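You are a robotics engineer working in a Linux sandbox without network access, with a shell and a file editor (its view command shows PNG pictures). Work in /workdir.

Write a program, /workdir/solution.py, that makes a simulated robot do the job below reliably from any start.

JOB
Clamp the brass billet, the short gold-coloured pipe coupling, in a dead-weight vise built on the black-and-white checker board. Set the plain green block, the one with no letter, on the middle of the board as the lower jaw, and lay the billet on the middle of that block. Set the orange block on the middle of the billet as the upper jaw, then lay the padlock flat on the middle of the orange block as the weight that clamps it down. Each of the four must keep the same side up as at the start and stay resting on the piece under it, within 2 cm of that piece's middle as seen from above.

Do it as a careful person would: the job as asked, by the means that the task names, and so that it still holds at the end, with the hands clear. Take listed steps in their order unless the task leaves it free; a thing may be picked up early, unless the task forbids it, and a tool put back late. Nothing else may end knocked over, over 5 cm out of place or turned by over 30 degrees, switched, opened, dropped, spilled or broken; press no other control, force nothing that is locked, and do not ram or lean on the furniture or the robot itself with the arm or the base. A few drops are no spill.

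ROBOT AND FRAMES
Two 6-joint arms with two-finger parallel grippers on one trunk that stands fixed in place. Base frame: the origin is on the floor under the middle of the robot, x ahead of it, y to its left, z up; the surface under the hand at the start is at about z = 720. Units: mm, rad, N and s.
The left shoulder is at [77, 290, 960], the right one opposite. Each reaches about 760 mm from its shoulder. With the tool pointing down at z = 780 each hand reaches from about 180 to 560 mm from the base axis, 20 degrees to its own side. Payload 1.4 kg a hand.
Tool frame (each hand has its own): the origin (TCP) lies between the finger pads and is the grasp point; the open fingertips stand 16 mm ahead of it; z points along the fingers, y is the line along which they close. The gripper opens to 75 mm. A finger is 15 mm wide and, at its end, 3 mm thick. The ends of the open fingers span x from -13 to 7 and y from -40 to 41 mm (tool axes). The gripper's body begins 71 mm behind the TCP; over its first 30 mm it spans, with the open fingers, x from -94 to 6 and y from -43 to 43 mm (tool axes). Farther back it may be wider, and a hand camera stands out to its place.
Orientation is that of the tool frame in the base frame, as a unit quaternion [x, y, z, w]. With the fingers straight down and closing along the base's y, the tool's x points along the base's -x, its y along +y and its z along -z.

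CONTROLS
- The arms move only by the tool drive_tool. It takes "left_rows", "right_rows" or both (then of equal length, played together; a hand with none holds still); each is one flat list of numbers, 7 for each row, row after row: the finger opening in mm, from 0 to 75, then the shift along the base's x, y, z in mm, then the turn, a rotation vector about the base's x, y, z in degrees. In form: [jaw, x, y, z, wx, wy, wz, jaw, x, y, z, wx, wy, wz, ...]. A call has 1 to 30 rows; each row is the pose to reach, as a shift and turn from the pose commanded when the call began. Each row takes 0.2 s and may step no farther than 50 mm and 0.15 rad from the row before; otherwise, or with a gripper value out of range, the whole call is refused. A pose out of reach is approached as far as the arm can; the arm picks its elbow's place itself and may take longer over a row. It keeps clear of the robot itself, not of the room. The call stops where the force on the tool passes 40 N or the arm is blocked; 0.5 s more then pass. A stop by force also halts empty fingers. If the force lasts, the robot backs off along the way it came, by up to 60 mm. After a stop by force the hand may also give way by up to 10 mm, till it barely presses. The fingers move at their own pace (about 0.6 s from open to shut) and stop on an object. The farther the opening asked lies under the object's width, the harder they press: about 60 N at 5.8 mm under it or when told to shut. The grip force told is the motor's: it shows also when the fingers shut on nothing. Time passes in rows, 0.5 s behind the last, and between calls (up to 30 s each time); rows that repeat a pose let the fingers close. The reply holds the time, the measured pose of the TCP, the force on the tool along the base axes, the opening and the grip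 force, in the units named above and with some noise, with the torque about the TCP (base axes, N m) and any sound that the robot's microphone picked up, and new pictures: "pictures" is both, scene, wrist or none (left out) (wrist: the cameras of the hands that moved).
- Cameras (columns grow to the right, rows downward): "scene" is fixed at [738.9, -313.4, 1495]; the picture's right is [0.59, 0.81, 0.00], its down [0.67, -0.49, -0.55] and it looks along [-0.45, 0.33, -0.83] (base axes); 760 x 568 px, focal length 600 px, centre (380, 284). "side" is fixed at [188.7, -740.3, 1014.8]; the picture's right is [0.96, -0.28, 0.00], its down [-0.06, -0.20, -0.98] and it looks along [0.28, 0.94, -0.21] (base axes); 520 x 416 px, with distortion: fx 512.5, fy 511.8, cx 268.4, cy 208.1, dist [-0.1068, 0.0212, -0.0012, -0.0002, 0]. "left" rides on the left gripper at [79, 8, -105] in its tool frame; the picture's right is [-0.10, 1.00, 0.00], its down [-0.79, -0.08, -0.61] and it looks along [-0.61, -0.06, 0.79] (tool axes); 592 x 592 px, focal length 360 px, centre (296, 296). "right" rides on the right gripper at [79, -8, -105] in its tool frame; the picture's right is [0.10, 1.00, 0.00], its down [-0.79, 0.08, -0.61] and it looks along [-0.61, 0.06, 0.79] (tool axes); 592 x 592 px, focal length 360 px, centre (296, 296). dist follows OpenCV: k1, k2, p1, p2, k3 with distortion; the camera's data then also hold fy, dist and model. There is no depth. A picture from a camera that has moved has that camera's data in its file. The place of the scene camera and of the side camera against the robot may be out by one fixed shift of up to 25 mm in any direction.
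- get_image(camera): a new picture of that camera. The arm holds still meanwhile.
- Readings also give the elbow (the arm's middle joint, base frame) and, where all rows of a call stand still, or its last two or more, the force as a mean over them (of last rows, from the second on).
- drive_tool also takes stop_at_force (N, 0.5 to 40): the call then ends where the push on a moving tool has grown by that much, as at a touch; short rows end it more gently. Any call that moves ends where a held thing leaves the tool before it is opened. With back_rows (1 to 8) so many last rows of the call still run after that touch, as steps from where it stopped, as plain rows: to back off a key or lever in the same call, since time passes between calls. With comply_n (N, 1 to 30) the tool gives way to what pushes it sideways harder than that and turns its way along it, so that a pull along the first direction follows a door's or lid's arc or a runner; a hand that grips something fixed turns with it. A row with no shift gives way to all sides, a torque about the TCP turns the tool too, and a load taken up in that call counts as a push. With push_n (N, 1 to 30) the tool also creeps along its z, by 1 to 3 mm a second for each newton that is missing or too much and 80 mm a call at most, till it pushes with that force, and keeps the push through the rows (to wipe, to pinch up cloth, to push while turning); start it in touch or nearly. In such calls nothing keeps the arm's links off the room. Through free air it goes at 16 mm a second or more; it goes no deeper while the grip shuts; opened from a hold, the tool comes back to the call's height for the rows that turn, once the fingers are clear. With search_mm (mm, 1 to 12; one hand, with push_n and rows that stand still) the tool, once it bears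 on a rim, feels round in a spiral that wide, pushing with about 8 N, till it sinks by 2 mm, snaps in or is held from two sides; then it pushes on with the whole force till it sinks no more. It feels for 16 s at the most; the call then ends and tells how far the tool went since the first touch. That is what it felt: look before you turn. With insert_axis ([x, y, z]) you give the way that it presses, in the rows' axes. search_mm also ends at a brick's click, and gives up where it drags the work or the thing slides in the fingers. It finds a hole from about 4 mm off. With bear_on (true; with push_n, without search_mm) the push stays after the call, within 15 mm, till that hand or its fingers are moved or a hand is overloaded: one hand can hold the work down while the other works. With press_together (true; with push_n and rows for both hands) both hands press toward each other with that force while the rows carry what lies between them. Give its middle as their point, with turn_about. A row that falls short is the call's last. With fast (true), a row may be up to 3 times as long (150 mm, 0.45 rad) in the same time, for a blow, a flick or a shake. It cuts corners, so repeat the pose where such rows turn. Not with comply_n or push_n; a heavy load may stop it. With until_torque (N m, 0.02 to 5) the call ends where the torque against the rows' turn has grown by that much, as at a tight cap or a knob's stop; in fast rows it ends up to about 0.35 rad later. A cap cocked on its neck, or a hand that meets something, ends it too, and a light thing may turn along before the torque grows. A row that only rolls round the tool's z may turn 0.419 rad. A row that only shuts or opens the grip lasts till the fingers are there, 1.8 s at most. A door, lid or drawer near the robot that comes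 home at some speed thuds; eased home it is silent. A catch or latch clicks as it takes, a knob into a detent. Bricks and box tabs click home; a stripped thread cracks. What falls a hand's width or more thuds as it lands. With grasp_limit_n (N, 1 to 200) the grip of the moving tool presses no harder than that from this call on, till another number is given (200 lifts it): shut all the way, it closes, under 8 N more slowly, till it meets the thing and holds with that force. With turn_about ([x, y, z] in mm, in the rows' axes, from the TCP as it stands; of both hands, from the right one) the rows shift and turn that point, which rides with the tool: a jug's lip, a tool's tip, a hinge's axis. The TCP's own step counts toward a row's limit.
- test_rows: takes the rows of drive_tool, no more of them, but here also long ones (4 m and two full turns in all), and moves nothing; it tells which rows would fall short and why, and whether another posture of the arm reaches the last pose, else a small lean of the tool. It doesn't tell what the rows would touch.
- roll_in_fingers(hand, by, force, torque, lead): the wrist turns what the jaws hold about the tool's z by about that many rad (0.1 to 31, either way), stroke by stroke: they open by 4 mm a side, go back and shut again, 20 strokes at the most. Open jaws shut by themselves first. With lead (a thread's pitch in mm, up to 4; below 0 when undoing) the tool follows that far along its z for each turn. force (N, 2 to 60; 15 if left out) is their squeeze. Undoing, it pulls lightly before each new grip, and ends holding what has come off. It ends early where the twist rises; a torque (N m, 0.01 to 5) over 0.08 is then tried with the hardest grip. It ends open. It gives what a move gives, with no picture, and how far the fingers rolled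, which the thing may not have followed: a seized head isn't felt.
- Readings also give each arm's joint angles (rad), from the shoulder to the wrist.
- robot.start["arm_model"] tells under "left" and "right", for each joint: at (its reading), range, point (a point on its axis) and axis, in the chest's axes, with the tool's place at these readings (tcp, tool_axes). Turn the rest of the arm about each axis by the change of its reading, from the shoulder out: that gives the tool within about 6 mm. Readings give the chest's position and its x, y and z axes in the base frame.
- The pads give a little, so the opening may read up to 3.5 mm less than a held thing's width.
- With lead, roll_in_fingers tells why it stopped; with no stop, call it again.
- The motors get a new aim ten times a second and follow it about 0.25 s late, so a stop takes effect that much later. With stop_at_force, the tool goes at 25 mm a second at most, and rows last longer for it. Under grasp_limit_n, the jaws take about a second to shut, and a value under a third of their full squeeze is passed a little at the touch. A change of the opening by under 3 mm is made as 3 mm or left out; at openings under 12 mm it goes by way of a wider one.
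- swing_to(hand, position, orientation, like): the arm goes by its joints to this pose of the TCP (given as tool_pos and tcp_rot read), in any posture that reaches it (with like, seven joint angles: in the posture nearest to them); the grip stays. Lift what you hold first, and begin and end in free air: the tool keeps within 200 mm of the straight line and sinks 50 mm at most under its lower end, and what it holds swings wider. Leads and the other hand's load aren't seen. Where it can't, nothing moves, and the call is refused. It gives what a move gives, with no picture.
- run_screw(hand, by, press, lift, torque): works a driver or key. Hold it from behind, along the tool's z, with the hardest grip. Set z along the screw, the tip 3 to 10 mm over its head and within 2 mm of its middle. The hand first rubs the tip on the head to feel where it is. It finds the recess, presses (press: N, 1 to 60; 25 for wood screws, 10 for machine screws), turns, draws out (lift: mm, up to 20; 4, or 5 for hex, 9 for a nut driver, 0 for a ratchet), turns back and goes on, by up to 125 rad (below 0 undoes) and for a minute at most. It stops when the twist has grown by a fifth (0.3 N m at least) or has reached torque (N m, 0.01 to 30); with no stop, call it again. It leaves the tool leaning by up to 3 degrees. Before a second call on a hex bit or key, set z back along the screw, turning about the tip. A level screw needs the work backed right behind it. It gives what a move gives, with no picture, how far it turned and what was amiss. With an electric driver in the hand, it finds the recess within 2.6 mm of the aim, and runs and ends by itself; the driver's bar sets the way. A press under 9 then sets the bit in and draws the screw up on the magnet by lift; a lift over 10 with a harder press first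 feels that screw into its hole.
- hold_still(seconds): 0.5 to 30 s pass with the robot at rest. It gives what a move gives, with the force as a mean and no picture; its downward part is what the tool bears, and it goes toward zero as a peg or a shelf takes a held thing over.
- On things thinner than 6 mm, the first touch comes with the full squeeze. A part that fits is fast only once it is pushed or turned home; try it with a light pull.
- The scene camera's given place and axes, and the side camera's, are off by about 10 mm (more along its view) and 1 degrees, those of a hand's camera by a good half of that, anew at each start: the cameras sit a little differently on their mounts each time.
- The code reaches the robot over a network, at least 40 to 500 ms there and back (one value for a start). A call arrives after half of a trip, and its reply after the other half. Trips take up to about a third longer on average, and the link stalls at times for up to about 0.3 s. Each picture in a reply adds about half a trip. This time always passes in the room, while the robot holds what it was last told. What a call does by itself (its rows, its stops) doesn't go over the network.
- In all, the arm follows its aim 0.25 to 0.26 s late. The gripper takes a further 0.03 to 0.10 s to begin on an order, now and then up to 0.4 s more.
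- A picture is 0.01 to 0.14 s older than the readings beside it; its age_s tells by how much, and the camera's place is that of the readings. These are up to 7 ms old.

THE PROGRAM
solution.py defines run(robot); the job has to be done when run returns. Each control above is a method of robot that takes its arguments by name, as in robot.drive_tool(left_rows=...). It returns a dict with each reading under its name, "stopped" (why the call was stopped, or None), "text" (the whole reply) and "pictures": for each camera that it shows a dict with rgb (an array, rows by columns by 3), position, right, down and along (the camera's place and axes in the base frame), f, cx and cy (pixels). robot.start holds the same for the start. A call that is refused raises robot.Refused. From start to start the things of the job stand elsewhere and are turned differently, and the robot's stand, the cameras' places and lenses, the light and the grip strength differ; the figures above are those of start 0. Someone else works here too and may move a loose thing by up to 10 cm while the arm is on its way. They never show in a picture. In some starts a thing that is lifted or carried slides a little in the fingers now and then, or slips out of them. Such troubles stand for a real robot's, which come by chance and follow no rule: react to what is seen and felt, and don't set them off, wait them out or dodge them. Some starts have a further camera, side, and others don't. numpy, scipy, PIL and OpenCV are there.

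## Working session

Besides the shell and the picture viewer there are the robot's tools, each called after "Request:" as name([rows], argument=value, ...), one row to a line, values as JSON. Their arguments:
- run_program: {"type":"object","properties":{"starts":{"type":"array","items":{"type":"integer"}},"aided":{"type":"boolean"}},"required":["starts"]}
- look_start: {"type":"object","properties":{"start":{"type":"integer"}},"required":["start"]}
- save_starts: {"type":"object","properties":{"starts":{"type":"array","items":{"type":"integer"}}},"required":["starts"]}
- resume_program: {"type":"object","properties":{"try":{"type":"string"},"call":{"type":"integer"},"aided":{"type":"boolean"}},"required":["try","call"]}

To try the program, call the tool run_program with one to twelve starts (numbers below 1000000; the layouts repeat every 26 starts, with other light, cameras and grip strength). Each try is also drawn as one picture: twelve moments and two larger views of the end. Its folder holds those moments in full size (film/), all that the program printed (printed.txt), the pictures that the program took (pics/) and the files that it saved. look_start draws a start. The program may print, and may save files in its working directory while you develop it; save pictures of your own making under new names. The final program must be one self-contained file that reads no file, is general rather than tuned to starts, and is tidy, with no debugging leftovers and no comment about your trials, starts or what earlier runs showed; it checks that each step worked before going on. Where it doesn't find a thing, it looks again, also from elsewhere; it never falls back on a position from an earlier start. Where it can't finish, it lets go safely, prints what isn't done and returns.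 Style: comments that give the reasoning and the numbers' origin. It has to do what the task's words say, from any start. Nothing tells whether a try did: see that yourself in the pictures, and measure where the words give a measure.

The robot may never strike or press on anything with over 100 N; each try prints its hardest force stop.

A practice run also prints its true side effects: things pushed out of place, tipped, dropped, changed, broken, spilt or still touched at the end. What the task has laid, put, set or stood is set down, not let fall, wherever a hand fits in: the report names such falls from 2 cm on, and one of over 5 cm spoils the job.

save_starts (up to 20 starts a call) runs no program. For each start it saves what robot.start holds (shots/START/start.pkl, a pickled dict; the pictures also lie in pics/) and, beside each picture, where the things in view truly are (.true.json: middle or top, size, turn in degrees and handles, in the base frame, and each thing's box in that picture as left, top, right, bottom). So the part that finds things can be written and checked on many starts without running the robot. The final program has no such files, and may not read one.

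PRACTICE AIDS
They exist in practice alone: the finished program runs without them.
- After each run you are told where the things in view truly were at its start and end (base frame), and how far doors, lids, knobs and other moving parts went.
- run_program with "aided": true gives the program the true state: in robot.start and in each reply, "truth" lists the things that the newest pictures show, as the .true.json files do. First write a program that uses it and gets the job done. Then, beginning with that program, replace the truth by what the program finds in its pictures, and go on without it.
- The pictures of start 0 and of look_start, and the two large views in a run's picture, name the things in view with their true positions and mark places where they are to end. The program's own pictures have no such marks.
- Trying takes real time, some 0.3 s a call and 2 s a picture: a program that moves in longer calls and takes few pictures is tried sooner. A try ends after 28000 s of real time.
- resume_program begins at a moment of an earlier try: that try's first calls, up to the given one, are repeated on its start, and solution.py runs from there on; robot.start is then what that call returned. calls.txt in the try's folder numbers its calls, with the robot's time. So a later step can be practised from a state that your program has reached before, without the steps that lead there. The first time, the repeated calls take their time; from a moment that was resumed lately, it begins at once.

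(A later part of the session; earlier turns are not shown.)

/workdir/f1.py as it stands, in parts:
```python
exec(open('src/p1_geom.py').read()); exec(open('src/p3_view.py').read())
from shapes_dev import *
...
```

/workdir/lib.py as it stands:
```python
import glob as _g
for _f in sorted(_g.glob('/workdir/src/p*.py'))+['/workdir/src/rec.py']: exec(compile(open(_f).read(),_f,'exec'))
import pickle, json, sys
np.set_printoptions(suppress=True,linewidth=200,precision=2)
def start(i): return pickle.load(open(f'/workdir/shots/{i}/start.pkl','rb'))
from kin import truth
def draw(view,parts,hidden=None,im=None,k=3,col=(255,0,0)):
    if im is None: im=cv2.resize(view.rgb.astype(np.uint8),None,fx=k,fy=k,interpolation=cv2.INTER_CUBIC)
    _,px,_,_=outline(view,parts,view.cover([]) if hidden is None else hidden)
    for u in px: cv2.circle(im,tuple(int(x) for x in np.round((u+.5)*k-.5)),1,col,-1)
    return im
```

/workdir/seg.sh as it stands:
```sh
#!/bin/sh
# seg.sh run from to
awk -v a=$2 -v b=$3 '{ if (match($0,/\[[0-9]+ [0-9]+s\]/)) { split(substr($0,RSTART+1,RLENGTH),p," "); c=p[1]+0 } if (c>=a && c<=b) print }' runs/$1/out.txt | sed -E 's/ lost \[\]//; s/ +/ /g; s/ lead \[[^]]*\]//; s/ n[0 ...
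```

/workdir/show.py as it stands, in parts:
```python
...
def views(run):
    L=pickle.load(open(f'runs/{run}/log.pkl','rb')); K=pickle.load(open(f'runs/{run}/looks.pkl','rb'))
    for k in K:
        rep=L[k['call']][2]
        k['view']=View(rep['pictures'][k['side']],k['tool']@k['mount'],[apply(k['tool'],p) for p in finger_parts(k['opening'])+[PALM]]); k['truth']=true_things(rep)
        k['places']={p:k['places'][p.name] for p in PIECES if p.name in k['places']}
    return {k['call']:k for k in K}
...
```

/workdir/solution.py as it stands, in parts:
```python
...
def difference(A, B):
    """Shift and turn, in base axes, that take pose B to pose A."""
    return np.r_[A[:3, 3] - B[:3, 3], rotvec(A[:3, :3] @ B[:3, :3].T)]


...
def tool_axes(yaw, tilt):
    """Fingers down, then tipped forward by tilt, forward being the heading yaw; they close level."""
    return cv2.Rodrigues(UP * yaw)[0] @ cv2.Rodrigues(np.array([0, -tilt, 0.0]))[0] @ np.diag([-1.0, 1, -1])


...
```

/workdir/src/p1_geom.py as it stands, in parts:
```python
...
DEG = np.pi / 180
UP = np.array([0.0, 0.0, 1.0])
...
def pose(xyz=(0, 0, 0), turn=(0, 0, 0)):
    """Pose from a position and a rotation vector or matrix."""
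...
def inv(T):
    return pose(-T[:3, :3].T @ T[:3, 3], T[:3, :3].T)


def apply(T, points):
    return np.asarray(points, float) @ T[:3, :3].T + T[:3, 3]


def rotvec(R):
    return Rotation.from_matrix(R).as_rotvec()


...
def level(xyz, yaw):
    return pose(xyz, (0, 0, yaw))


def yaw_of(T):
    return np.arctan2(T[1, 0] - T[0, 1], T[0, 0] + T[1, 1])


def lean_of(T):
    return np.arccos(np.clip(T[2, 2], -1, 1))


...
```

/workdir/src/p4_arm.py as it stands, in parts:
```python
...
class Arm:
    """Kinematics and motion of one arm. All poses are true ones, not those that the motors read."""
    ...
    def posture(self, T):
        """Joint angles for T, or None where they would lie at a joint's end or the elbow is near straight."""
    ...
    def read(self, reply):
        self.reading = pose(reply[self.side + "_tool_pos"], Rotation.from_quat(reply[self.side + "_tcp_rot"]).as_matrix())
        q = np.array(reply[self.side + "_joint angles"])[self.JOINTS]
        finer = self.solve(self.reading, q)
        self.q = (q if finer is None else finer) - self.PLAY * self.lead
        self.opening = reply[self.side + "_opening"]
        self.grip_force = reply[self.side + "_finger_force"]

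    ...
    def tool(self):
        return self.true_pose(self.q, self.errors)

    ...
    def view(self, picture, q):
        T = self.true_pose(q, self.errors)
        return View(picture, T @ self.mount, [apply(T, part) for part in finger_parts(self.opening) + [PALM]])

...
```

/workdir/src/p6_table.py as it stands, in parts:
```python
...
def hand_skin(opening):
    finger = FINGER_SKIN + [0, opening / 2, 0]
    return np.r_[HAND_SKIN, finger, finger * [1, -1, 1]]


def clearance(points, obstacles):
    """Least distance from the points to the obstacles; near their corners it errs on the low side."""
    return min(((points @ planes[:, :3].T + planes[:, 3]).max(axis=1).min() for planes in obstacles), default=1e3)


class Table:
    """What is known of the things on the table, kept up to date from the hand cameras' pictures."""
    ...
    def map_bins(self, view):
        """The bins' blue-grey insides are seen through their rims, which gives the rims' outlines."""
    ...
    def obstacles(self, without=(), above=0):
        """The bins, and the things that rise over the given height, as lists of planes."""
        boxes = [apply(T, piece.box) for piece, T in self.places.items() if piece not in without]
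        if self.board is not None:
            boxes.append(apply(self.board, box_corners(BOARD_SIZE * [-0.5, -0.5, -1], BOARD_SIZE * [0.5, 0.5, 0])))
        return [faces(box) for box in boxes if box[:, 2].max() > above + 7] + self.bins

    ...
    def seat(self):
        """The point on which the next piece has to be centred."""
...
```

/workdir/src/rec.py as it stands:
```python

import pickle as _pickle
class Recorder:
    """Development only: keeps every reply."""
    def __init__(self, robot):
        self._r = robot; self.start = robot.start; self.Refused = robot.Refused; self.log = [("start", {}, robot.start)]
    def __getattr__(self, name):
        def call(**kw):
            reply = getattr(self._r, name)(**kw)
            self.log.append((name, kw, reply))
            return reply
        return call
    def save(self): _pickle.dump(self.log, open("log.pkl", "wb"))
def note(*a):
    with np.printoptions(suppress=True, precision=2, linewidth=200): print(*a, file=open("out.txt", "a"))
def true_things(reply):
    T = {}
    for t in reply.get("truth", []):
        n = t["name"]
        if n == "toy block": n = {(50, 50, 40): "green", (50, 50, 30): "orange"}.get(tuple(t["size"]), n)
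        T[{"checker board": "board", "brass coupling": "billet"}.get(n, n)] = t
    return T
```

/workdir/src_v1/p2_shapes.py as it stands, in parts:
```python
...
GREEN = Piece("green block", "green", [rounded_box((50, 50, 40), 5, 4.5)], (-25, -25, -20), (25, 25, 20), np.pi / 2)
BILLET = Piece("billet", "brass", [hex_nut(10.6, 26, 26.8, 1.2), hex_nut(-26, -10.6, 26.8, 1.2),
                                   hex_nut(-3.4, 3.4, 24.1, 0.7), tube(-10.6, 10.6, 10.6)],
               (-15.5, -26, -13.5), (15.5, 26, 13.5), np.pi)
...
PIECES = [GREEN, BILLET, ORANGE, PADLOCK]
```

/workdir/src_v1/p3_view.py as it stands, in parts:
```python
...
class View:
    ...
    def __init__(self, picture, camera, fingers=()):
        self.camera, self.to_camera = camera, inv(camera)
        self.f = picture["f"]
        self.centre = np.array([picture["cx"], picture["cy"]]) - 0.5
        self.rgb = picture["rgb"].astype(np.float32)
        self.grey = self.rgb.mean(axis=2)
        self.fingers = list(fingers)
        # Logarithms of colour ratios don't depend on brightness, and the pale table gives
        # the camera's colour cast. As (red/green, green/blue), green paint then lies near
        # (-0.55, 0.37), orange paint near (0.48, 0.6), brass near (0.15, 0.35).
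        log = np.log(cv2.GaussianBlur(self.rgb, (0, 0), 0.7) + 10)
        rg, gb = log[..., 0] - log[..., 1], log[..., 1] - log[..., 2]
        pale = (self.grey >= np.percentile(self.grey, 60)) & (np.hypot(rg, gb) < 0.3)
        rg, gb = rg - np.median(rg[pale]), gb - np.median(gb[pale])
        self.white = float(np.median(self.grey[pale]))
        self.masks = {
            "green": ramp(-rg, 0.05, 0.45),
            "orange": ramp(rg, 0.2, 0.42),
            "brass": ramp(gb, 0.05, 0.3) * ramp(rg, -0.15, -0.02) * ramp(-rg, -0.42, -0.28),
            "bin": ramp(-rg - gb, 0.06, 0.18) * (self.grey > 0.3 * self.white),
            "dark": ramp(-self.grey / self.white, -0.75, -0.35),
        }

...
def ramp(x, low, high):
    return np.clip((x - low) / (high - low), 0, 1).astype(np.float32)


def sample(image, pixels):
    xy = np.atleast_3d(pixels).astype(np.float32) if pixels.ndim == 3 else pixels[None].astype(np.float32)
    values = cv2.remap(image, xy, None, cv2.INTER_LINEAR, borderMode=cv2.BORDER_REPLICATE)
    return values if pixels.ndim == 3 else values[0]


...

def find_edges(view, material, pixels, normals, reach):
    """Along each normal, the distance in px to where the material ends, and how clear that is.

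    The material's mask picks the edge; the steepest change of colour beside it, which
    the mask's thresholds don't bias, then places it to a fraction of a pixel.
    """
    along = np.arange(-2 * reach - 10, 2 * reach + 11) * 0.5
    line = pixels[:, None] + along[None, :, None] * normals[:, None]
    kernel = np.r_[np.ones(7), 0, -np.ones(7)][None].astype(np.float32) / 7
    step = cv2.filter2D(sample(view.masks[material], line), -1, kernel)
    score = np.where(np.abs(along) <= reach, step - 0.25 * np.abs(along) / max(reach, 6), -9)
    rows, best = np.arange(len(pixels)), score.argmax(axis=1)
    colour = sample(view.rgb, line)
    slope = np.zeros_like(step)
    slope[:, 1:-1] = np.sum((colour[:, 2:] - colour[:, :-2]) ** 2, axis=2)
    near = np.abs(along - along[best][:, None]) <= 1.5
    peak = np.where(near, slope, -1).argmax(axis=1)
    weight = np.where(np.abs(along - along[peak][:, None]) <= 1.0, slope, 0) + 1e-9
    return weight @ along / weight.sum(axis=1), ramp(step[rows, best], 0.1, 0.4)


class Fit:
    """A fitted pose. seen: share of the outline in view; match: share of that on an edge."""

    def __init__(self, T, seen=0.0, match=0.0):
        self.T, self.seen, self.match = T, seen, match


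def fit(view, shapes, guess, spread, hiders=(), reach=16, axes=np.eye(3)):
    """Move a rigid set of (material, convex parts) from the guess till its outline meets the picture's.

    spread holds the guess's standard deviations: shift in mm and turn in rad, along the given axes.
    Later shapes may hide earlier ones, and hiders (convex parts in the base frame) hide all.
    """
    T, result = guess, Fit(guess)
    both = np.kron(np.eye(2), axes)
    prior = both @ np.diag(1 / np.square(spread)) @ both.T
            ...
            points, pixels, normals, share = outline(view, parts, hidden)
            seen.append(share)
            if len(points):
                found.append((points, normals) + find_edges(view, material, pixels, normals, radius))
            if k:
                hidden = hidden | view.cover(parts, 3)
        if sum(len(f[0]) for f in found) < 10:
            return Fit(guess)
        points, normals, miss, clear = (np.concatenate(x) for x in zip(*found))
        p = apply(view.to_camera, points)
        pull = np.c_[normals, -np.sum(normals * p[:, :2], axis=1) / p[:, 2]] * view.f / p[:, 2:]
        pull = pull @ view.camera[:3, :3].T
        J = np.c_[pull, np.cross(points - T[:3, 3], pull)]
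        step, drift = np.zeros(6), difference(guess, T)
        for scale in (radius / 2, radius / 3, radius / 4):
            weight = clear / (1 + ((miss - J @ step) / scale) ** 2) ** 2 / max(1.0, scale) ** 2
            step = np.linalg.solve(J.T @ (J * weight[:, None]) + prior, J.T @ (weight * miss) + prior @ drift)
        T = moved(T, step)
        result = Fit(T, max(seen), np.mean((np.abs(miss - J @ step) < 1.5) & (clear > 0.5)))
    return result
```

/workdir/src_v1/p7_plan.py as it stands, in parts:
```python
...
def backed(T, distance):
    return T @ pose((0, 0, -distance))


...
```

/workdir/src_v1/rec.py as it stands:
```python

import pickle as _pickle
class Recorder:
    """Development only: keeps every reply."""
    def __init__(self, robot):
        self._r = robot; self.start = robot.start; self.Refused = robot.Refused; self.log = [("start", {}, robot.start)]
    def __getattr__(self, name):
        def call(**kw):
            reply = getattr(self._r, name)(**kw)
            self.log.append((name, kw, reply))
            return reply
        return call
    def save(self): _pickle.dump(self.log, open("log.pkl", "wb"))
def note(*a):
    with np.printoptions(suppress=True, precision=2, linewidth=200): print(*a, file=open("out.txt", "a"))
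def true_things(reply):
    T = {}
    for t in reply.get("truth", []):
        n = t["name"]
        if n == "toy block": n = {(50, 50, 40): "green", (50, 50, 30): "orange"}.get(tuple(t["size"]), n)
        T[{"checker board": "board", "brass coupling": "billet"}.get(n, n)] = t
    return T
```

View /workdir/viz/a.png

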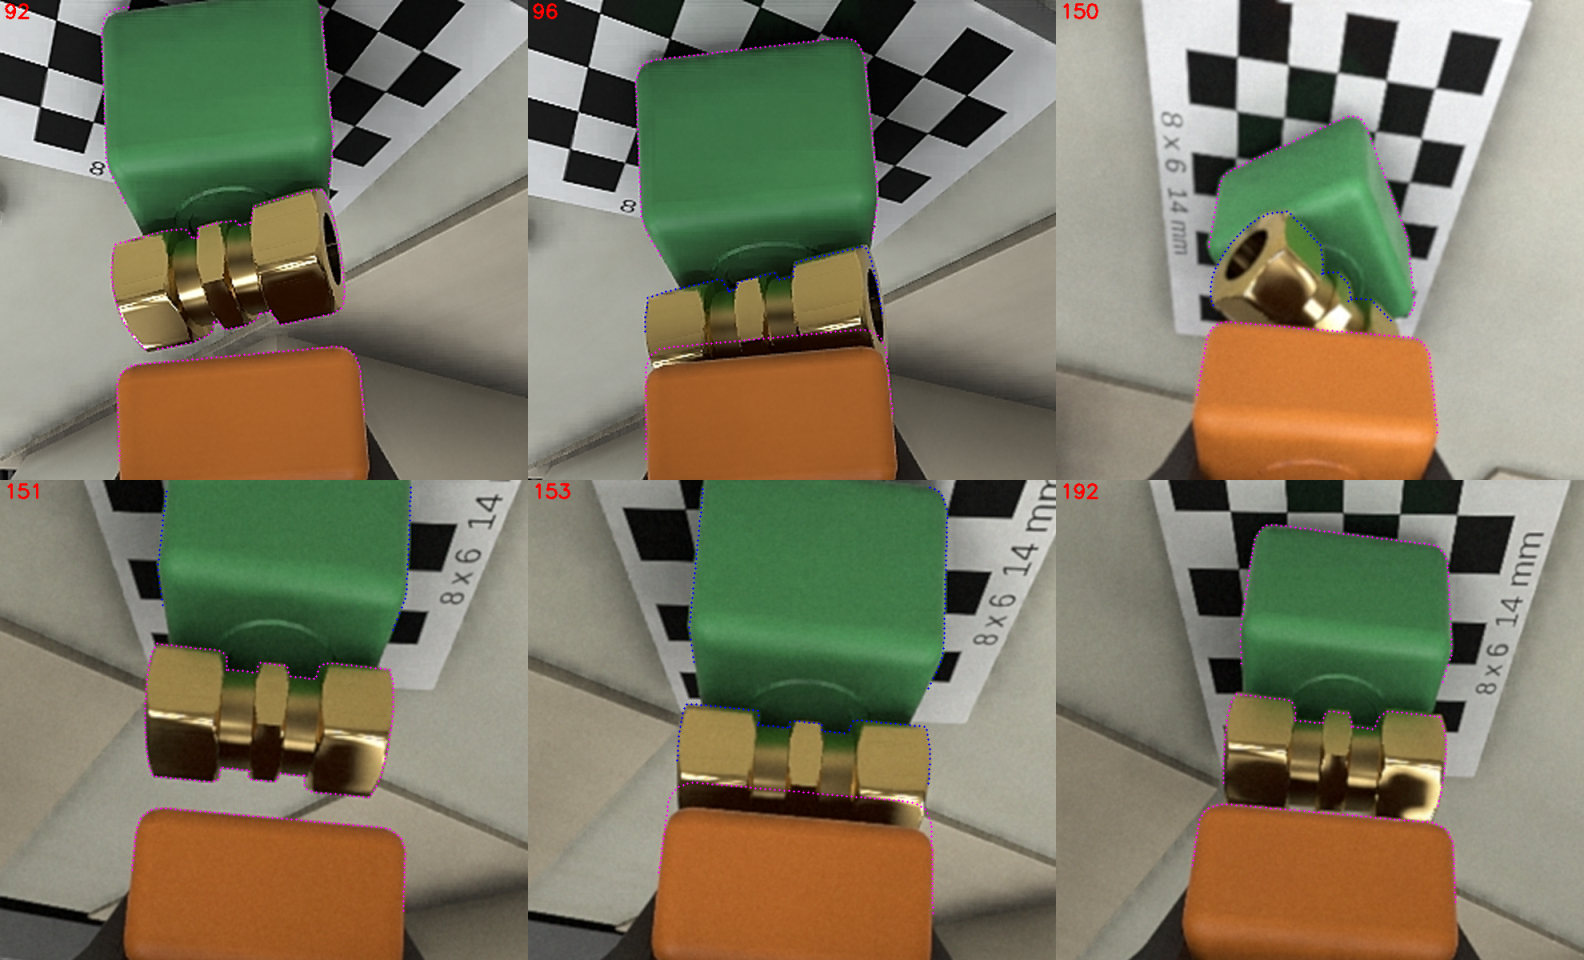

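```bash
cd /workdir && cat g11.py; cat > t2.py <<'E'
from show import *
import types
def job_at(run,call):
    L=pickle.load(open(f'runs/{run}/log.pkl','rb')); V=views(run); k=V[call]
    rob=types.SimpleNamespace(start=L[0][2]); arms=[Arm(rob,'right'),Arm(rob,'left')]
    W=Table(); W.board=k['board']; W.places=dict(k['places']); W.stack=PIECES[:k['stack']]
    cs=sorted(V); W.map_bins(V[cs[0]]['view']); W.map_bins(V[cs[2]]['view'])
    return arms,W,k
if __name__=='__main__':
  arms,W,k=job_at('009_start9',59); arm=arms[0]
  for yaw in np.arange(-60,90,7.5):
    T=level(W.seat()+UP*20,yaw*DEG)@inv(k['in_hand']); q=arm.posture(T)
    print(yaw,None if q is None else q, [round(min(clearance(apply(backed(T,d),hand_skin(o)),W.obstacles([GREEN],730)) for d in (0,25,50,75)),1) for o in (75,64)])
  print(W.places[BILLET][:3,3],W.board[:3,3])
E
python3 t2.py
```

```text
from lib import *
import types,time
names={'green':GREEN,'billet':BILLET,'orange':ORANGE,'padlock':PADLOCK}
for i in range(26):
    Tt=truth(i); rob=types.SimpleNamespace(start=start(i)); arms=[Arm(rob,s) for s in('right','left')]
    W=Table(); W.board=level(Tt['board']['centre'][:2]+[730],Tt['board']['yaw']*DEG)
    for n,P in names.items():
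        W.places[P]=level(Tt[n]['centre'],(Tt[n]['yaw']+90)*DEG)@pose([-10 if P is PADLOCK else 0,0,0])
    W.spots=[T[:2,3] for T in [W.board,*W.places.values()]]; o=[]; t=time.time()
    for n,P in names.items():
        for _ in range(2):
            seat=W.seat(); k=plan_move(arms,W,P,seat); point=seat
            if k is None:
                base=min((a.base for a in arms),key=lambda b:np.linalg.norm(b-seat[:2]))
                for point in sorted(W.free_spots(P),key=lambda s:np.linalg.norm(s[:2]-base)):
                    k=plan_move(arms,W,P,point)
                    if k: break
            a,h,tilt,op=k; T=W.places[P]; c,yaw,op2=best_put(a,W,P,inv(grip(P,T,h,tilt))@T,point)
            o.append(f"{n[0]}{'' if point is seat else '>'+str(point[:2])} {a.side[0]} h{wrap(h)/DEG:.0f} t{tilt/DEG:.0f} o{op:.0f} c{c:.1f}")
            W.places[P]=level(point+UP*P.height/2,yaw)
            if point is seat: break
        W.stack.append(P)
    print(i,' | '.join(o),round(time.time()-t,1))
-60.0 [0.44 1.11 1.02 0.97 2.   1.48] [np.float64(-5.9), np.float64(-5.9)]
-52.5 [0.43 1.07 1.1  0.87 2.   1.33] [np.float64(-0.8), np.float64(-0.8)]
-45.0 [0.43 1.04 1.17 0.78 1.98 1.19] [np.float64(1.4), np.float64(1.4)]
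-37.5 [0.43 1.01 1.24 0.69 1.95 1.04] [np.float64(-0.9), np.float64(-0.9)]
-30.0 [0.42 0.98 1.29 0.61 1.92 0.9 ] [np.float64(-4.3), np.float64(-4.3)]
-22.5 [0.42 0.96 1.34 0.54 1.88 0.76] [np.float64(-8.8), np.float64(-8.8)]
-15.0 [0.41 0.94 1.38 0.48 1.84 0.63] [np.float64(-12.5), np.float64(-12.5)]
-7.5 [0.41 0.92 1.41 0.43 1.79 0.5 ] [np.float64(-21.1), np.float64(-21.1)]
0.0 [0.4  0.91 1.44 0.39 1.74 0.37] [np.float64(-19.2), np.float64(-19.2)]
7.5 [0.39 0.91 1.46 0.36 1.68 0.24] [np.float64(-13.5), np.float64(-13.5)]
15.0 [0.38 0.9  1.47 0.34 1.62 0.11] [np.float64(-9.7), np.float64(-9.7)]
22.5 [ 0.37  0.9   1.47  0.34  1.56 -0.02] [np.float64(-13.5), np.float64(-13.5)]
30.0 [ 0.37  0.9   1.46  0.35  1.51 -0.14] [np.float64(-13.3), np.float64(-13.3)]
37.5 [ 0.36  0.91  1.45  0.36  1.45 -0.27] [np.float64(-9.3), np.float64(-9.3)]
45.0 [ 0.35  0.91  1.43  0.39  1.39 -0.4 ] [np.float64(-8.1), np.float64(-8.1)]
52.5 [ 0.34  0.93  1.41  0.43  1.34 -0.53] [np.float64(-9.7), np.float64(-9.7)]
60.0 [ 0.34  0.94  1.37  0.49  1.29 -0.66] [np.float64(-12.9), np.float64(-12.9)]
67.5 [ 0.33  0.96  1.33  0.55  1.25 -0.8 ] [np.float64(-16.7), np.float64(-16.7)]
75.0 [ 0.32  0.98  1.28  0.62  1.21 -0.94] [np.float64(-17.5), np.float64(-17.5)]
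82.5 [ 0.32  1.01  1.22  0.7   1.18 -1.08] [np.float64(-13.0), np.float64(-13.0)]
[506.7    8.91 733.24] [ 528. -116.  730.]
```

```bash
cd /workdir && cat > ed.py <<'E'
def sub(path, old, new):
    path='/workdir/src/'+path; s=open(path).read(); assert s.count(old)==1, (path, old, s.count(old)); open(path,'w').write(s.replace(old,new))
def between(path, a, b, new):
    path='/workdir/src/'+path; s=open(path).read(); i=s.index(a); j=s.index(b,i) if b else len(s); open(path,'w').write(s[:i]+new+s[j:])
E
python3 - <<'E'
from ed import *
P='p3_view.py'
sub(P,"        log = np.log(cv2.GaussianBlur(self.rgb, (0, 0), 0.7) + 10)","        self.log = log = np.log(cv2.GaussianBlur(self.rgb, (0, 0), 0.7) + 10)")
between(P,"def find_edges","class Fit",'''def find_edges(view, material, pixels, normals, reach):
    """Along each normal, the distance in px to the edge, how clear it is, and how clearly the material ends there.

    From afar the material's mask picks the edge. From near any change of colour counts too, since
    brass mirrors its neighbours and paint goes grey in the hand's shadow. The steepest change,
    which the mask's thresholds don't bias, then places the edge to a fraction of a pixel.
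    """
    along = np.arange(-2 * reach - 10, 2 * reach + 11) * 0.5
    line = pixels[:, None] + along[None, :, None] * normals[:, None]
    kernel = np.r_[np.ones(7), 0, -np.ones(7)][None].astype(np.float32) / 7
    step = score = cv2.filter2D(sample(view.masks[material], line), -1, kernel)
    if reach <= 6:
        change = np.linalg.norm(cv2.filter2D(sample(view.log, line), -1, kernel[:, 4:-4] * 7 / 3), axis=2)
        score = step + 0.6 * change / (change + 0.3)
    rows = np.arange(len(pixels))
    best = np.where(np.abs(along) <= reach, score - 0.25 * np.abs(along) / max(reach, 6), -9).argmax(axis=1)
    colour = sample(view.rgb, line)
    slope = np.zeros_like(step)
    slope[:, 1:-1] = np.sum((colour[:, 2:] - colour[:, :-2]) ** 2, axis=2)
    near = np.abs(along - along[best][:, None]) <= 1.5
    peak = np.where(near, slope, -1).argmax(axis=1)
    weight = np.where(np.abs(along - along[peak][:, None]) <= 1.0, slope, 0) + 1e-9
    return weight @ along / weight.sum(axis=1), ramp(score[rows, best], 0.1, 0.4), ramp(step[rows, best], 0.1, 0.4)


''')
between(P,"class Fit","def fit(",'''class Fit:
    """A fitted pose, with the shares of the outline that are in view, on an edge, and on the material's edge."""

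    def __init__(self, T, seen=0.0, edged=0.0, match=0.0):
        self.T, self.seen, self.edged, self.match = T, seen, edged, match


''')
sub(P,"points, normals, miss, clear = (","points, normals, miss, clear, ends = (")
sub(P,"        result = Fit(T, max(seen), np.mean((np.abs(miss - J @ step) < 1.5) & (clear > 0.5)))","        met = np.abs(miss - J @ step) < 1.5\n        result = Fit(T, max(seen), np.mean(met & (clear > 0.5)), np.mean(met & (ends > 0.5)))")
E
cat > t3.py <<'E'
from show import *
def inhand(view,tool,piece,in_hand):
    axes=tool[:3,:3]; T=tool@in_hand
    same=fit(view,[piece.shape],T,[1,1,1,DEG,.3*DEG,DEG],view.fingers,4,axes)
    slid=fit(view,[piece.shape],T,[4,1,4,DEG,.1*DEG,DEG],view.fingers,26,axes)
    free=fit(view,[piece.shape],slid.T,[2,1,2,DEG,4*DEG,DEG],view.fingers,6,axes)
    return same,slid,free
for run in sys.argv[1:]:
    V=views(run); prev=None; ih=None
    for c in sorted(V):
        k=V[c]; held={p.name:p for p in PIECES}.get(k['held'])
        if held:
            if prev['held'] is None:
                P=prev['places'][held]; ih=inv(prev['tool'])@level(P[:3,3],yaw_of(P)); R=ih[:3,:3]; ih=pose([ih[0,3],0,ih[2,3]],(0,rotvec(R)[1],0) if abs(rotvec(R)[1])>2 else R); print('--',run,held.name,ih[:3,3]); ih0=ih
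            F=inhand(k['view'],k['tool'],held,ih)
            s=' | '.join(f"e{f.edged:.2f} m{f.match:.2f} {(inv(k['tool'])@f.T)[[0,2],3]} p{rotvec((inv(k['tool'])@f.T)[:3,:3]@ih0[:3,:3].T)[1]/DEG:5.1f}" for f in F)
            f=F[0] if F[0].edged>F[1].edged-0.05 else F[1]; ih=inv(k['tool'])@f.T
            print(c,s,'*' if f is F[1] else '',f'lean {lean_of(f.T)/DEG:.1f}',k['truth'].get(held.name.split()[0],{}).get('tilt'))
        prev=k
E
python3 t3.py 009_start22 009_start5 009_start0 | cut -c1-150
```

```text
-- 009_start22 green block [1.93 0.   5.29]
47 e1.00 m0.78 [2.11 4.36] p -0.1 | e0.98 m0.77 [2.17 4.28] p -0.0 | e1.00 m0.79 [2.14 4.31] p -0.1  lean 0.7 1
49 e0.96 m0.83 [2.2 4.2] p  0.1 | e0.96 m0.84 [2.21 4.24] p -0.0 | e0.96 m0.83 [2.22 4.13] p  0.2  lean 8.9 9
51 e0.93 m0.84 [2.12 4.2 ] p  0.3 | e0.92 m0.84 [2.09 4.28] p  0.1 | e0.89 m0.81 [2.14 4.06] p  0.6  lean 9.7 10
53 e0.97 m0.78 [2.15 4.12] p  0.4 | e0.95 m0.76 [2.13 4.17] p  0.3 | e0.96 m0.78 [2.2  4.02] p  0.5  lean 9.5 10
-- 009_start22 billet [ 0.85  0.   10.95]
66 e0.93 m0.91 [0.7 9.9] p  0.0 | e0.93 m0.90 [0.82 9.72] p  0.0 | e0.93 m0.90 [0.87 9.7 ] p  0.6  lean 1.4 2
68 e0.86 m0.83 [0.57 9.89] p  0.0 | e0.86 m0.83 [0.56 9.9 ] p  0.0 | e0.86 m0.83 [0.5  9.91] p -0.4  lean 0.9 1
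70 e0.94 m0.82 [0.64 9.83] p  0.0 | e0.95 m0.83 [0.68 9.78] p  0.0 | e0.94 m0.82 [0.65 9.91] p  0.8  lean 0.8 1
72 e0.86 m0.75 [0.73 9.73] p  0.0 | e0.86 m0.75 [0.75 9.7 ] p  0.0 | e0.86 m0.74 [0.78 9.72] p  0.5  lean 0.9 1
-- 009_start22 orange block [1.01 0.   8.19]
86 e0.98 m0.98 [2.27 8.06] p -0.2 | e0.97 m0.97 [2.41 7.84] p -0.0 | e0.95 m0.95 [2.21 8.15] p -0.4  lean 0.1 0
-- 009_start22 orange block [1.13 0.   8.  ]
109 e1.00 m1.00 [1.56 7.88] p -0.0 | e1.00 m1.00 [1.58 7.85] p -0.0 | e1.00 m1.00 [1.54 7.88] p -0.0  lean 0.1 0
111 e1.00 m1.00 [1.42 7.83] p  0.3 | e1.00 m1.00 [1.34 7.98] p  0.0 | e1.00 m1.00 [1.52 7.64] p  0.6  lean 0.5 0
113 e1.00 m0.93 [1.59 7.77] p  0.2 | e1.00 m0.93 [1.59 7.75] p  0.3 | e0.99 m0.93 [1.57 7.81] p  0.1  lean 0.3 0
115 e0.98 m0.93 [1.59 7.77] p  0.2 | e0.98 m0.93 [1.56 7.79] p  0.2 | e0.98 m0.93 [1.57 7.77] p  0.2  lean 0.4 0
-- 009_start22 padlock [ 0.4  0.  14.1]
128 e0.94 m0.94 [ 1.26 13.58] p -0.1 | e0.94 m0.94 [ 1.44 13.29] p -0.0 | e0.95 m0.95 [ 1.37 13.36] p -0.1  lean 0.7 1
130 e0.93 m0.93 [ 1.3  13.46] p -0.1 | e0.93 m0.93 [ 1.29 13.47] p -0.1 | e0.93 m0.93 [ 1.38 13.35] p  0.0  lean 0.7 1
132 e0.86 m0.86 [ 1.24 13.44] p  0.0 | e0.85 m0.85 [ 1.24 13.41] p -0.1 | e0.85 m0.85 [ 1.55 13.04] p  0.5  lean 1.5 2
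134 e0.85 m0.85 [ 0.96 13.73] p  0.2 | e0.83 m0.83 [ 0.77 14.03] p  0.1 | e0.86 m0.86 [ 1.61 12.8 ] p  1.0  lean 0.1 0
-- 009_start5 green block [0.69 0.   4.89]
47 e0.43 m0.43 [0.11 4.91] p -0.0 | e0.48 m0.48 [-1.65  6.59] p -0.0 | e0.48 m0.48 [-1.87  6.57] p -0.6 * lean 43.9 1
49 e0.47 m0.47 [-1.13  6.13] p  0.0 | e0.47 m0.47 [-0.64  5.67] p -0.0 | e0.48 m0.48 [-0.68  5.41] p -0.8  lean 44.4 1
51 e0.47 m0.47 [-1.1  6.1] p  0.0 | e0.49 m0.49 [-0.67  5.69] p  0.0 | e0.48 m0.48 [-0.66  5.47] p -0.6  lean 43.8 1
53 e0.48 m0.48 [-1.08  6.08] p  0.0 | e0.47 m0.47 [-1.13  6.13] p  0.0 | e0.48 m0.48 [-1.05  6.23] p  0.5  lean 43.8 0
-- 009_start5 billet [1.18 0.   8.97]
66 e0.67 m0.66 [1.58 9.37] p  0.0 | e0.59 m0.57 [-0.65 13.77] p  0.0 | e0.86 m0.86 [ 0.46 11.13] p  2.8  lean 0.1 0
68 e0.59 m0.59 [2.13 8.33] p  0.1 | e0.66 m0.66 [2.97 7.22] p  0.0 | e0.64 m0.64 [2.95 7.13] p  1.9 * lean 8.3 8
70 e0.61 m0.56 [2.96 7.26] p  0.1 | e0.64 m0.58 [2.92 7.37] p  0.0 | e0.70 m0.65 [3.01 7.39] p  3.6  lean 5.5 5
72 e0.67 m0.62 [2.88 7.36] p  0.1 | e0.67 m0.62 [2.87 7.4 ] p  0.1 | e0.67 m0.62 [3.1  7.11] p  2.2  lean 7.6 7
74 e0.63 m0.58 [2.98 7.41] p  0.1 | e0.62 m0.58 [2.95 7.47] p  0.1 | e0.62 m0.58 [3.07 7.26] p  0.9  lean 2.9 3
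76 e0.61 m0.51 [2.84 7.42] p  0.2 | e0.62 m0.52 [2.77 7.53] p  0.1 | e0.66 m0.55 [3.04 7.32] p  3.7  lean 3.5 3
-- 009_start5 orange block [ 0.74  0.   10.14]
90 e0.98 m0.98 [ 2.27 10.43] p  0.0 | e0.98 m0.98 [ 2.31 10.38] p  0.0 | e0.97 m0.97 [ 2.33 10.35] p  0.1  lean 0.2 0
92 e0.40 m0.20 [ 3.06 10.2 ] p -0.1 | e0.99 m0.99 [ 4.78 11.74] p -0.0 | e0.99 m0.99 [ 4.62 11.98] p -0.3 * lean 0.2 0
94 e0.99 m0.71 [ 4.82 11.77] p -0.3 | e1.00 m0.72 [ 4.93 11.62] p -0.1 | e0.99 m0.70 [ 4.71 11.93] p -0.4  lean 0.4 0
96 e0.97 m0.69 [ 4.82 11.81] p -0.4 | e0.97 m0.69 [ 4.87 11.73] p -0.3 | e0.96 m0.69 [ 4.76 11.89] p -0.4  lean 0.5 1
100 e0.97 m0.97 [ 4.67 11.89] p -0.3 | e0.97 m0.97 [ 4.62 11.95] p -0.3 | e0.97 m0.97 [ 4.7  11.84] p -0.2  lean 5.5 5
102 e0.98 m0.69 [ 4.76 11.86] p -0.4 | e0.98 m0.69 [ 4.81 11.78] p -0.3 | e0.98 m0.69 [ 4.75 11.87] p -0.4  lean 0.6 1
106 e0.95 m0.95 [ 4.74 11.81] p -0.3 | e0.94 m0.94 [ 4.71 11.83] p -0.4 | e0.95 m0.95 [ 4.75 11.78] p -0.3  lean 8.5 8
108 e0.98 m0.98 [ 4.52 12.13] p -0.3 | e0.98 m0.98 [ 4.51 12.15] p -0.3 | e0.98 m0.98 [ 4.44 12.24] p -0.4  lean 0.4 0
110 e1.00 m0.97 [ 4.69 11.91] p -0.3 | e1.00 m0.97 [ 4.69 11.9 ] p -0.3 | e1.00 m0.98 [ 4.7  11.88] p -0.3  lean 0.3 0
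112 e0.97 m0.69 [ 4.8  11.84] p -0.4 | e0.97 m0.69 [ 4.82 11.81] p -0.3 | e0.97 m0.70 [ 4.75 11.91] p -0.4  lean 0.3 0
114 e0.99 m0.71 [ 4.75 11.9 ] p -0.4 | e0.99 m0.71 [ 4.76 11.88] p -0.4 | e0.99 m0.71 [ 4.73 11.93] p -0.4  lean 0.1 0
116 e1.00 m0.98 [ 4.68 11.87] p -0.3 | e1.00 m0.98 [ 4.61 11.97] p -0.4 | e1.00 m0.98 [ 4.73 11.8 ] p -0.2  lean 0.3 0
118 e0.99 m0.69 [ 4.78 11.85] p -0.4 | e0.99 m0.69 [ 4.82 11.79] p -0.3 | e0.99 m0.69 [ 4.74 11.91] p -0.4  lean 0.2 0
120 e0.99 m0.70 [ 4.76 11.87] p -0.4 | e0.99 m0.70 [ 4.77 11.86] p -0.4 | e0.99 m0.70 [ 4.77 11.86] p -0.4  lean 0.4 0
122 e0.98 m0.98 [ 4.67 11.91] p -0.3 | e0.98 m0.98 [ 4.62 11.99] p -0.4 | e0.98 m0.98 [ 4.68 11.9 ] p -0.3  lean 0.2 0
-- 009_start5 orange block [1.74 0.   8.26]
148 e0.43 m0.43 [0.36 6.61] p  0.1 | e0.44 m0.44 [1.88 4.96] p  0.0 | e0.44 m0.44 [1.92 4.77] p -0.3  lean 44.8 1
150 e0.42 m0.42 [0.41 6.56] p  0.1 | e0.44 m0.44 [2.1  4.78] p  0.1 | e0.44 m0.44 [2.18 4.55] p -0.3  lean 44.3 0
-- 009_start0 green block [1.05 0.   4.84]
47 e1.00 m0.98 [1.5  4.76] p -0.1 | e1.00 m0.98 [1.52 4.73] p -0.0 | e1.00 m0.98 [1.5  4.76] p -0.0  lean 0.5 1
49 e0.99 m0.99 [1.84 4.31] p -0.0 | e0.98 m0.98 [1.86 4.28] p -0.0 | e0.99 m0.99 [1.9 4.2] p  0.1  lean 0.3 0
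51 e0.97 m0.97 [1.84 4.31] p  0.0 | e0.97 m0.97 [1.82 4.35] p -0.0 | e0.99 m0.99 [1.87 4.13] p  0.5  lean 0.4 1
53 e0.98 m0.98 [1.81 4.26] p  0.1 | e0.98 m0.98 [1.78 4.34] p  0.0 | e0.99 m0.98 [1.98 3.77] p  1.1  lean 0.3 0
55 e0.98 m0.98 [1.73 4.39] p  0.2 | e0.98 m0.98 [1.72 4.41] p  0.1 | e1.00 m1.00 [1.85 4.03] p  0.8  lean 1.0 1
57 e0.94 m0.94 [1.79 4.37] p  0.1 | e0.94 m0.94 [1.81 4.33] p  0.2 | e0.94 m0.94 [1.78 4.39] p  0.1  lean 1.8 2
59 e0.98 m0.98 [1.74 4.4 ] p  0.1 | e0.98 m0.98 [1.74 4.41] p  0.1 | e0.97 m0.97 [1.74 4.26] p  0.5  lean 1.1 1
61 e0.96 m0.96 [1.83 4.31] p  0.1 | e0.95 m0.95 [1.84 4.29] p  0.1 | e0.96 m0.96 [1.99 3.98] p  0.5  lean 0.7 1
63 e0.98 m0.93 [1.68 4.44] p  0.2 | e0.97 m0.92 [1.66 4.48] p  0.1 | e0.99 m0.97 [1.77 4.13] p  0.8  lean 1.4 1
65 e0.98 m0.96 [1.82 4.24] p  0.3 | e0.98 m0.96 [1.79 4.32] p  0.2 | e0.98 m0.98 [2.12 3.45] p  1.6  lean 1.7 2
-- 009_start0 billet [0.73 0.   8.41]
78 e0.83 m0.83 [0.65 7.9 ] p -0.1 | e0.81 m0.81 [0.67 7.85] p -0.0 | e0.81 m0.81 [0.39 8.02] p -1.7  lean 0.9 1
80 e0.22 m0.21 [1.42 8.2 ] p -0.1 | e0.75 m0.75 [ 1.87 11.57] p -0.1 | e0.75 m0.75 [ 1.47 11.34] p -4.5 * lean 2.2 2
-- 009_start0 billet [1.54 0.   9.09]
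109 e0.87 m0.87 [1.53 9.13] p -0.1 | e0.89 m0.89 [1.51 9.18] p -0.0 | e0.87 m0.87 [1.46 9.17] p -0.5  lean 0.9 1
111 e0.75 m0.75 [1.5  9.12] p -0.1 | e0.74 m0.74 [1.5  9.12] p -0.1 | e0.74 m0.74 [1.34 9.22] p -0.8  lean 0.9 1
113 e0.83 m0.77 [1.41 9.26] p -0.1 | e0.83 m0.77 [1.3 9.4] p -0.1 | e0.80 m0.74 [1.4 9.3] p  0.2  lean 1.0 1
115 e0.80 m0.71 [1.36 9.37] p -0.0 | e0.80 m0.71 [1.08 9.73] p -0.1 | e0.84 m0.73 [1.4  9.48] p  1.1  lean 1.0 1
-- 009_start0 orange block [0.8  0.   7.67]
129 e0.97 m0.88 [1.3  7.75] p -0.0 | e0.97 m0.88 [1.34 7.71] p -0.0 | e0.97 m0.88 [1.34 7.71] p -0.0  lean 0.5 1
131 e0.99 m0.99 [1.47 7.45] p  0.0 | e1.00 m1.00 [1.44 7.48] p -0.0 | e1.00 m1.00 [1.54 7.34] p  0.1  lean 0.4 1
133 e0.93 m0.82 [1.56 7.36] p  0.0 | e0.93 m0.82 [1.56 7.35] p  0.0 | e0.93 m0.82 [1.56 7.35] p  0.0  lean 0.7 1
135 e0.92 m0.79 [1.54 7.36] p  0.0 | e0.92 m0.79 [1.53 7.37] p  0.0 | e0.92 m0.79 [1.55 7.35] p  0.0  lean 0.5 0
-- 009_start0 padlock [ 1.83  0.   13.85]
151 e0.90 m0.90 [ 2.1  13.61] p -0.1 | e0.90 m0.90 [ 2.2  13.44] p -0.0 | e0.92 m0.92 [ 2.02 13.66] p -0.3  lean 0.7 1
153 e0.91 m0.91 [ 2.21 13.33] p -0.1 | e0.91 m0.91 [ 2.24 13.28] p -0.1 | e0.93 m0.93 [ 2.32 13.16] p  0.0  lean 1.4 2
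155 e0.93 m0.93 [ 2.25 13.27] p -0.0 | e0.93 m0.93 [ 2.25 13.26] p -0.1 | e0.93 m0.93 [ 2.33 13.15] p  0.1  lean 1.0 1
157 e0.90 m0.90 [ 2.08 13.34] p  0.1 | e0.90 m0.90 [ 1.98 13.49] p -0.0 | e0.90 m0.90 [ 2.2 13.2] p  0.3  lean 0.6 1
159 e0.93 m0.89 [ 1.59 14.09] p  0.1 | e0.89 m0.86 [ 1.36 14.48] p  0.1 | e0.90 m0.88 [ 1.18 14.75] p -0.1  lean 0.4 0
```

```bash
cd /workdir && for a in "009_start0 47 66" "009_start3 88 113" "009_start9 88 108"; do echo "== $a"; ./seg.sh $a | grep -E "follow|offset" | sed -E 's/board (True|False)//; s/ F \[.*//; s/yaw.*//' | paste - - | cut -c1-170; done
```

```text
== 009_start0 47 66
 [48 122s] follow to [592.9 -30.3 774.9] miss [-0.6 0.2 0.2 0.3 0.1 0.1]	 offset [-9.1 12. 20.5]  true [-7. 12. 46.] 
 [50 125s] follow to [601.5 -42.1 775.2] miss [-0.8 -0.7 0.2 -0.1 0.3 0.1]	 offset [-0.8 -0.7 20.9]  true [ 1. 0. 46.] 
 [52 128s] follow to [601.4 -42. 760.5] miss [-2. -1.2 -3.8 -0.3 0.5 0.1]	 offset [-2.5 -1.3 2.4]  true [-1. -1. 27.] 
 [54 131s] follow to [601.8 -42. 753.2] miss [ 0.7 -0.1 1.8 -0. -0. -0.4]	 offset [-1.2 -0. 0.7]  true [ 3. 0. 25.] 
 [56 134s] follow to [603.7 -42. 753.2] miss [ 2.5 1.5 3.1 0.1 -0.6 0. ]	 offset [5.1 1.6 1.8]  true [ 6. 1. 28.] 
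 [58 137s] follow to [606.3 -40.4 764.5] miss [-3.1 -0.3 -6.8 -0.2 0.8 0.1]	 offset [ 0. -0.6 3.3]  true [ 4. 0. 28.] 
 [60 140s] follow to [603.3 -40.1 753.6] miss [-0.2 -0.2 4. 0.2 -0.3 0.2]	 offset [1.5 1.1 3.4]  true [ 3. 1. 29.] 
 [62 143s] follow to [601.8 -41.8 753.3] miss [ 2.5 0.5 2.1 0.3 -0.6 -0.1]	 offset [ 2.4 -0.4 0.7]  true [ 4. 1. 26.] 
 [64 146s] follow to [601.6 -40. 753.2] miss [ 2.4 0.1 2. 0.1 -0.8 -0.1]	 offset [-0.1 1.9 1.3]  true [ 4. 3. 26.] 
== 009_start3 88 113
 [90 253s] follow to [ 574.2 -116.9 840.4] miss [-0.7 -0.7 -0.2 -0.4 -0. 0. ]	 offset [-0.8 -1.7 20.6]  true [-1. -1. 48.] 
 [92 257s] follow to [ 574.4 -115.9 825.7] miss [-0.8 -0.5 0.5 0. 0.6 0. ]	 offset [-1.3 0.7 3.8]  true [-1. 1. 34.] 
 [94 262s] follow to [ 576.3 -117.5 837.6] miss [-0.5 0.4 -0.8 0.2 -0.1 -0.1]	 offset [ 0.4 -0.5 17. ]  true [ 0. 0. 45.] 
 [96 266s] follow to [ 574.1 -116.3 836.3] miss [-1.5 -0.6 -3.9 -0.2 0.5 0.2]	 offset [-2.3 -0.4 12.5]  true [-2. 0. 40.] 
 [98 270s] follow to [ 574.9 -116.5 826. ] miss [-1.4 -0.1 0.2 -0.4 0.1 0.2]	 offset [-1.4 -0.4 4. ]  true [-1. 0. 34.] 
 [100 274s] follow to [ 576.6 -116.7 837.6] miss [ 1. 0.6 1.1 0.1 -0.2 -0.4]	 offset [ 2.3 0.3 18.8]  true [ 2. 1. 46.] 
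 [102 279s] follow to [ 573.9 -116.2 838.2] miss [ 0.1 -0.5 -3.3 -0.2 0.2 0.4]	 offset [-0.8 -0.2 14.9]  true [-1. 0. 43.] 
 [104 282s] follow to [ 574.8 -116.5 826.2] miss [-0.2 -0. 0. -0. -0.2 -0. ]	 offset [-0.2 0.4 3.7]  true [ 0. 0. 34.] 
 [106 288s] follow to [ 576.8 -117.4 838. ] miss [-0.2 0.5 2.1 0.1 -0.5 -0.2]	 offset [ 1.6 -0.5 20.2]  true [ 2. 0. 48.] 
 [108 292s] follow to [ 573.7 -116.2 839.8] miss [-0.3 -0.1 -2.3 -0. 0.5 0.2]	 offset [-0.8 -0.3 14.4]  true [-1. 0. 42.] 
 [110 296s] follow to [ 574.7 -116.8 828.5] miss [ 1.5 0.1 2.9 -0. -0.3 -0.1]	 offset [ 2.1 -0.6 9.5]  true [ 2. 0. 37.] 
 [112 299s] follow to [ 574.2 -116. 821. ] miss [ 0.9 0.4 1.2 0.2 -0.2 -0.1]	 offset [0.9 0.6 0.3]  true [ 1. 1. 28.] 
== 009_start9 88 108
 [89 225s] follow to [ 507.9 -103.6 773.5] miss [-1.3 2. 2.9 -0.1 0.1 0. ]	 offset [-15.5 17.9 23.2]  true [-18. 17. 47.] 
 [91 229s] follow to [ 522.2 -119.6 776.5] miss [-0.9 1.6 2.7 0.1 0.1 -0.3]	 offset [-2.7 1.3 25.8]  true [-3. 0. 49.] 
 [93 232s] follow to [ 524.2 -119.6 759.3] miss [-0.5 -0.2 0.6 0.2 -0.1 0.2]	 offset [-0.4 1.7 6.4]  true [-1. -1. 30.] 
 [95 236s] follow to [ 524.1 -121.6 752.5] miss [-0.7 0.5 3.2 -0. -0.1 -0.1]	 offset [-0.5 0.6 2.2]  true [-2. -2. 26.] 
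 [97 239s] follow to [ 523.9 -121.7 752.3] miss [ 1.5 -3.2 2.6 -0.8 -0.5 0.1]	 offset [ 3.1 -2.4 2.1]  true [ 1. -6. 25.] 
 [99 242s] follow to [ 525.4 -124.9 763. ] miss [-2.1 1.9 -3.7 0.5 0.7 -0.1]	 offset [-1. -0.6 6.4]  true [-2. -4. 29.] 
 [101 245s] follow to [ 524.3 -122.5 752. ] miss [-0.1 -1.9 3.9 -0.4 -0.2 -0.4]	 offset [-0.2 -1.8 3. ]  true [-1. -6. 25.] 
 [103 248s] follow to [ 524.3 -122.6 751.9] miss [-0. -2.1 4. -0.5 -0.2 -0.1]	 offset [ 0.2 -2.2 3. ]  true [ 0. -6. 26.] 
 [105 252s] follow to [ 524.3 -122.6 751.9] miss [ 1.1 -2.6 3. -0.6 -0.5 -0.1]	 offset [ 3.1 -4.7 1.9]  true [ 1. -7. 26.] 
 [107 255s] follow to [ 522.3 -120.5 758.9] miss [ 0.3 0.2 -3.2 -0. 0.2 -0.1]	 offset [-1.4 1.2 2.5]  true [-2. -2. 25.] 
```

```bash
cd /workdir && cat > exp4_body.py <<'E'
def run(robot):
    arm=Arm(robot,'left')
    for tilt,y,z in itertools.product((5,20,35,45),(0,130,290),(750,820,890,960)):
        rows=[]; xs=np.arange(420,130,-10)
        for x in xs:
            st=difference(pose([x,y,z],tool_axes(0,tilt*DEG)),arm.command); rows+=[75.0,*map(float,st[:3]),*map(float,st[3:]/DEG)]
        try:
            r=robot.test_rows(left_rows=rows); note(tilt,y,z,r['text'][:330].replace('\n',' / '))
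        except robot.Refused as e: note(tilt,y,z,'REF',e)
E
cat src/p*.py src/rec.py exp4_body.py > solution.py
```

```text
(no output)
```

Request:
run_program(starts=[9], aided=true)

```text
start 9: the program ran to its end; ended at 10 s after 48 calls; force stops 0; side effects: none; picture: runs/010_start9/film.png
truly, at the start (base frame, mm): toy block middle [340.0, 122.0, 740.0], turned 98.0 degrees; checker board middle [517.0, -128.0, 725.0], turned 106.0 degrees; brass coupling middle [498.0, -3.0, 734.0], turned -90.0 degrees; toy block middle [415.0, 136.0, 735.0], turned -169.0 degrees; padlock middle [380.0, -183.0, 727.0], turned -90.0 degrees
truly, at the end (base frame, mm): toy block middle [340.0, 122.0, 740.0], turned 98.0 degrees; checker board middle [517.0, -128.0, 725.0], turned 106.0 degrees; brass coupling middle [498.0, -3.0, 734.0], turned -90.0 degrees; toy block middle [415.0, 136.0, 735.0], turned -169.0 degrees; padlock middle [380.0, -183.0, 727.0], turned -90.0 degrees
```

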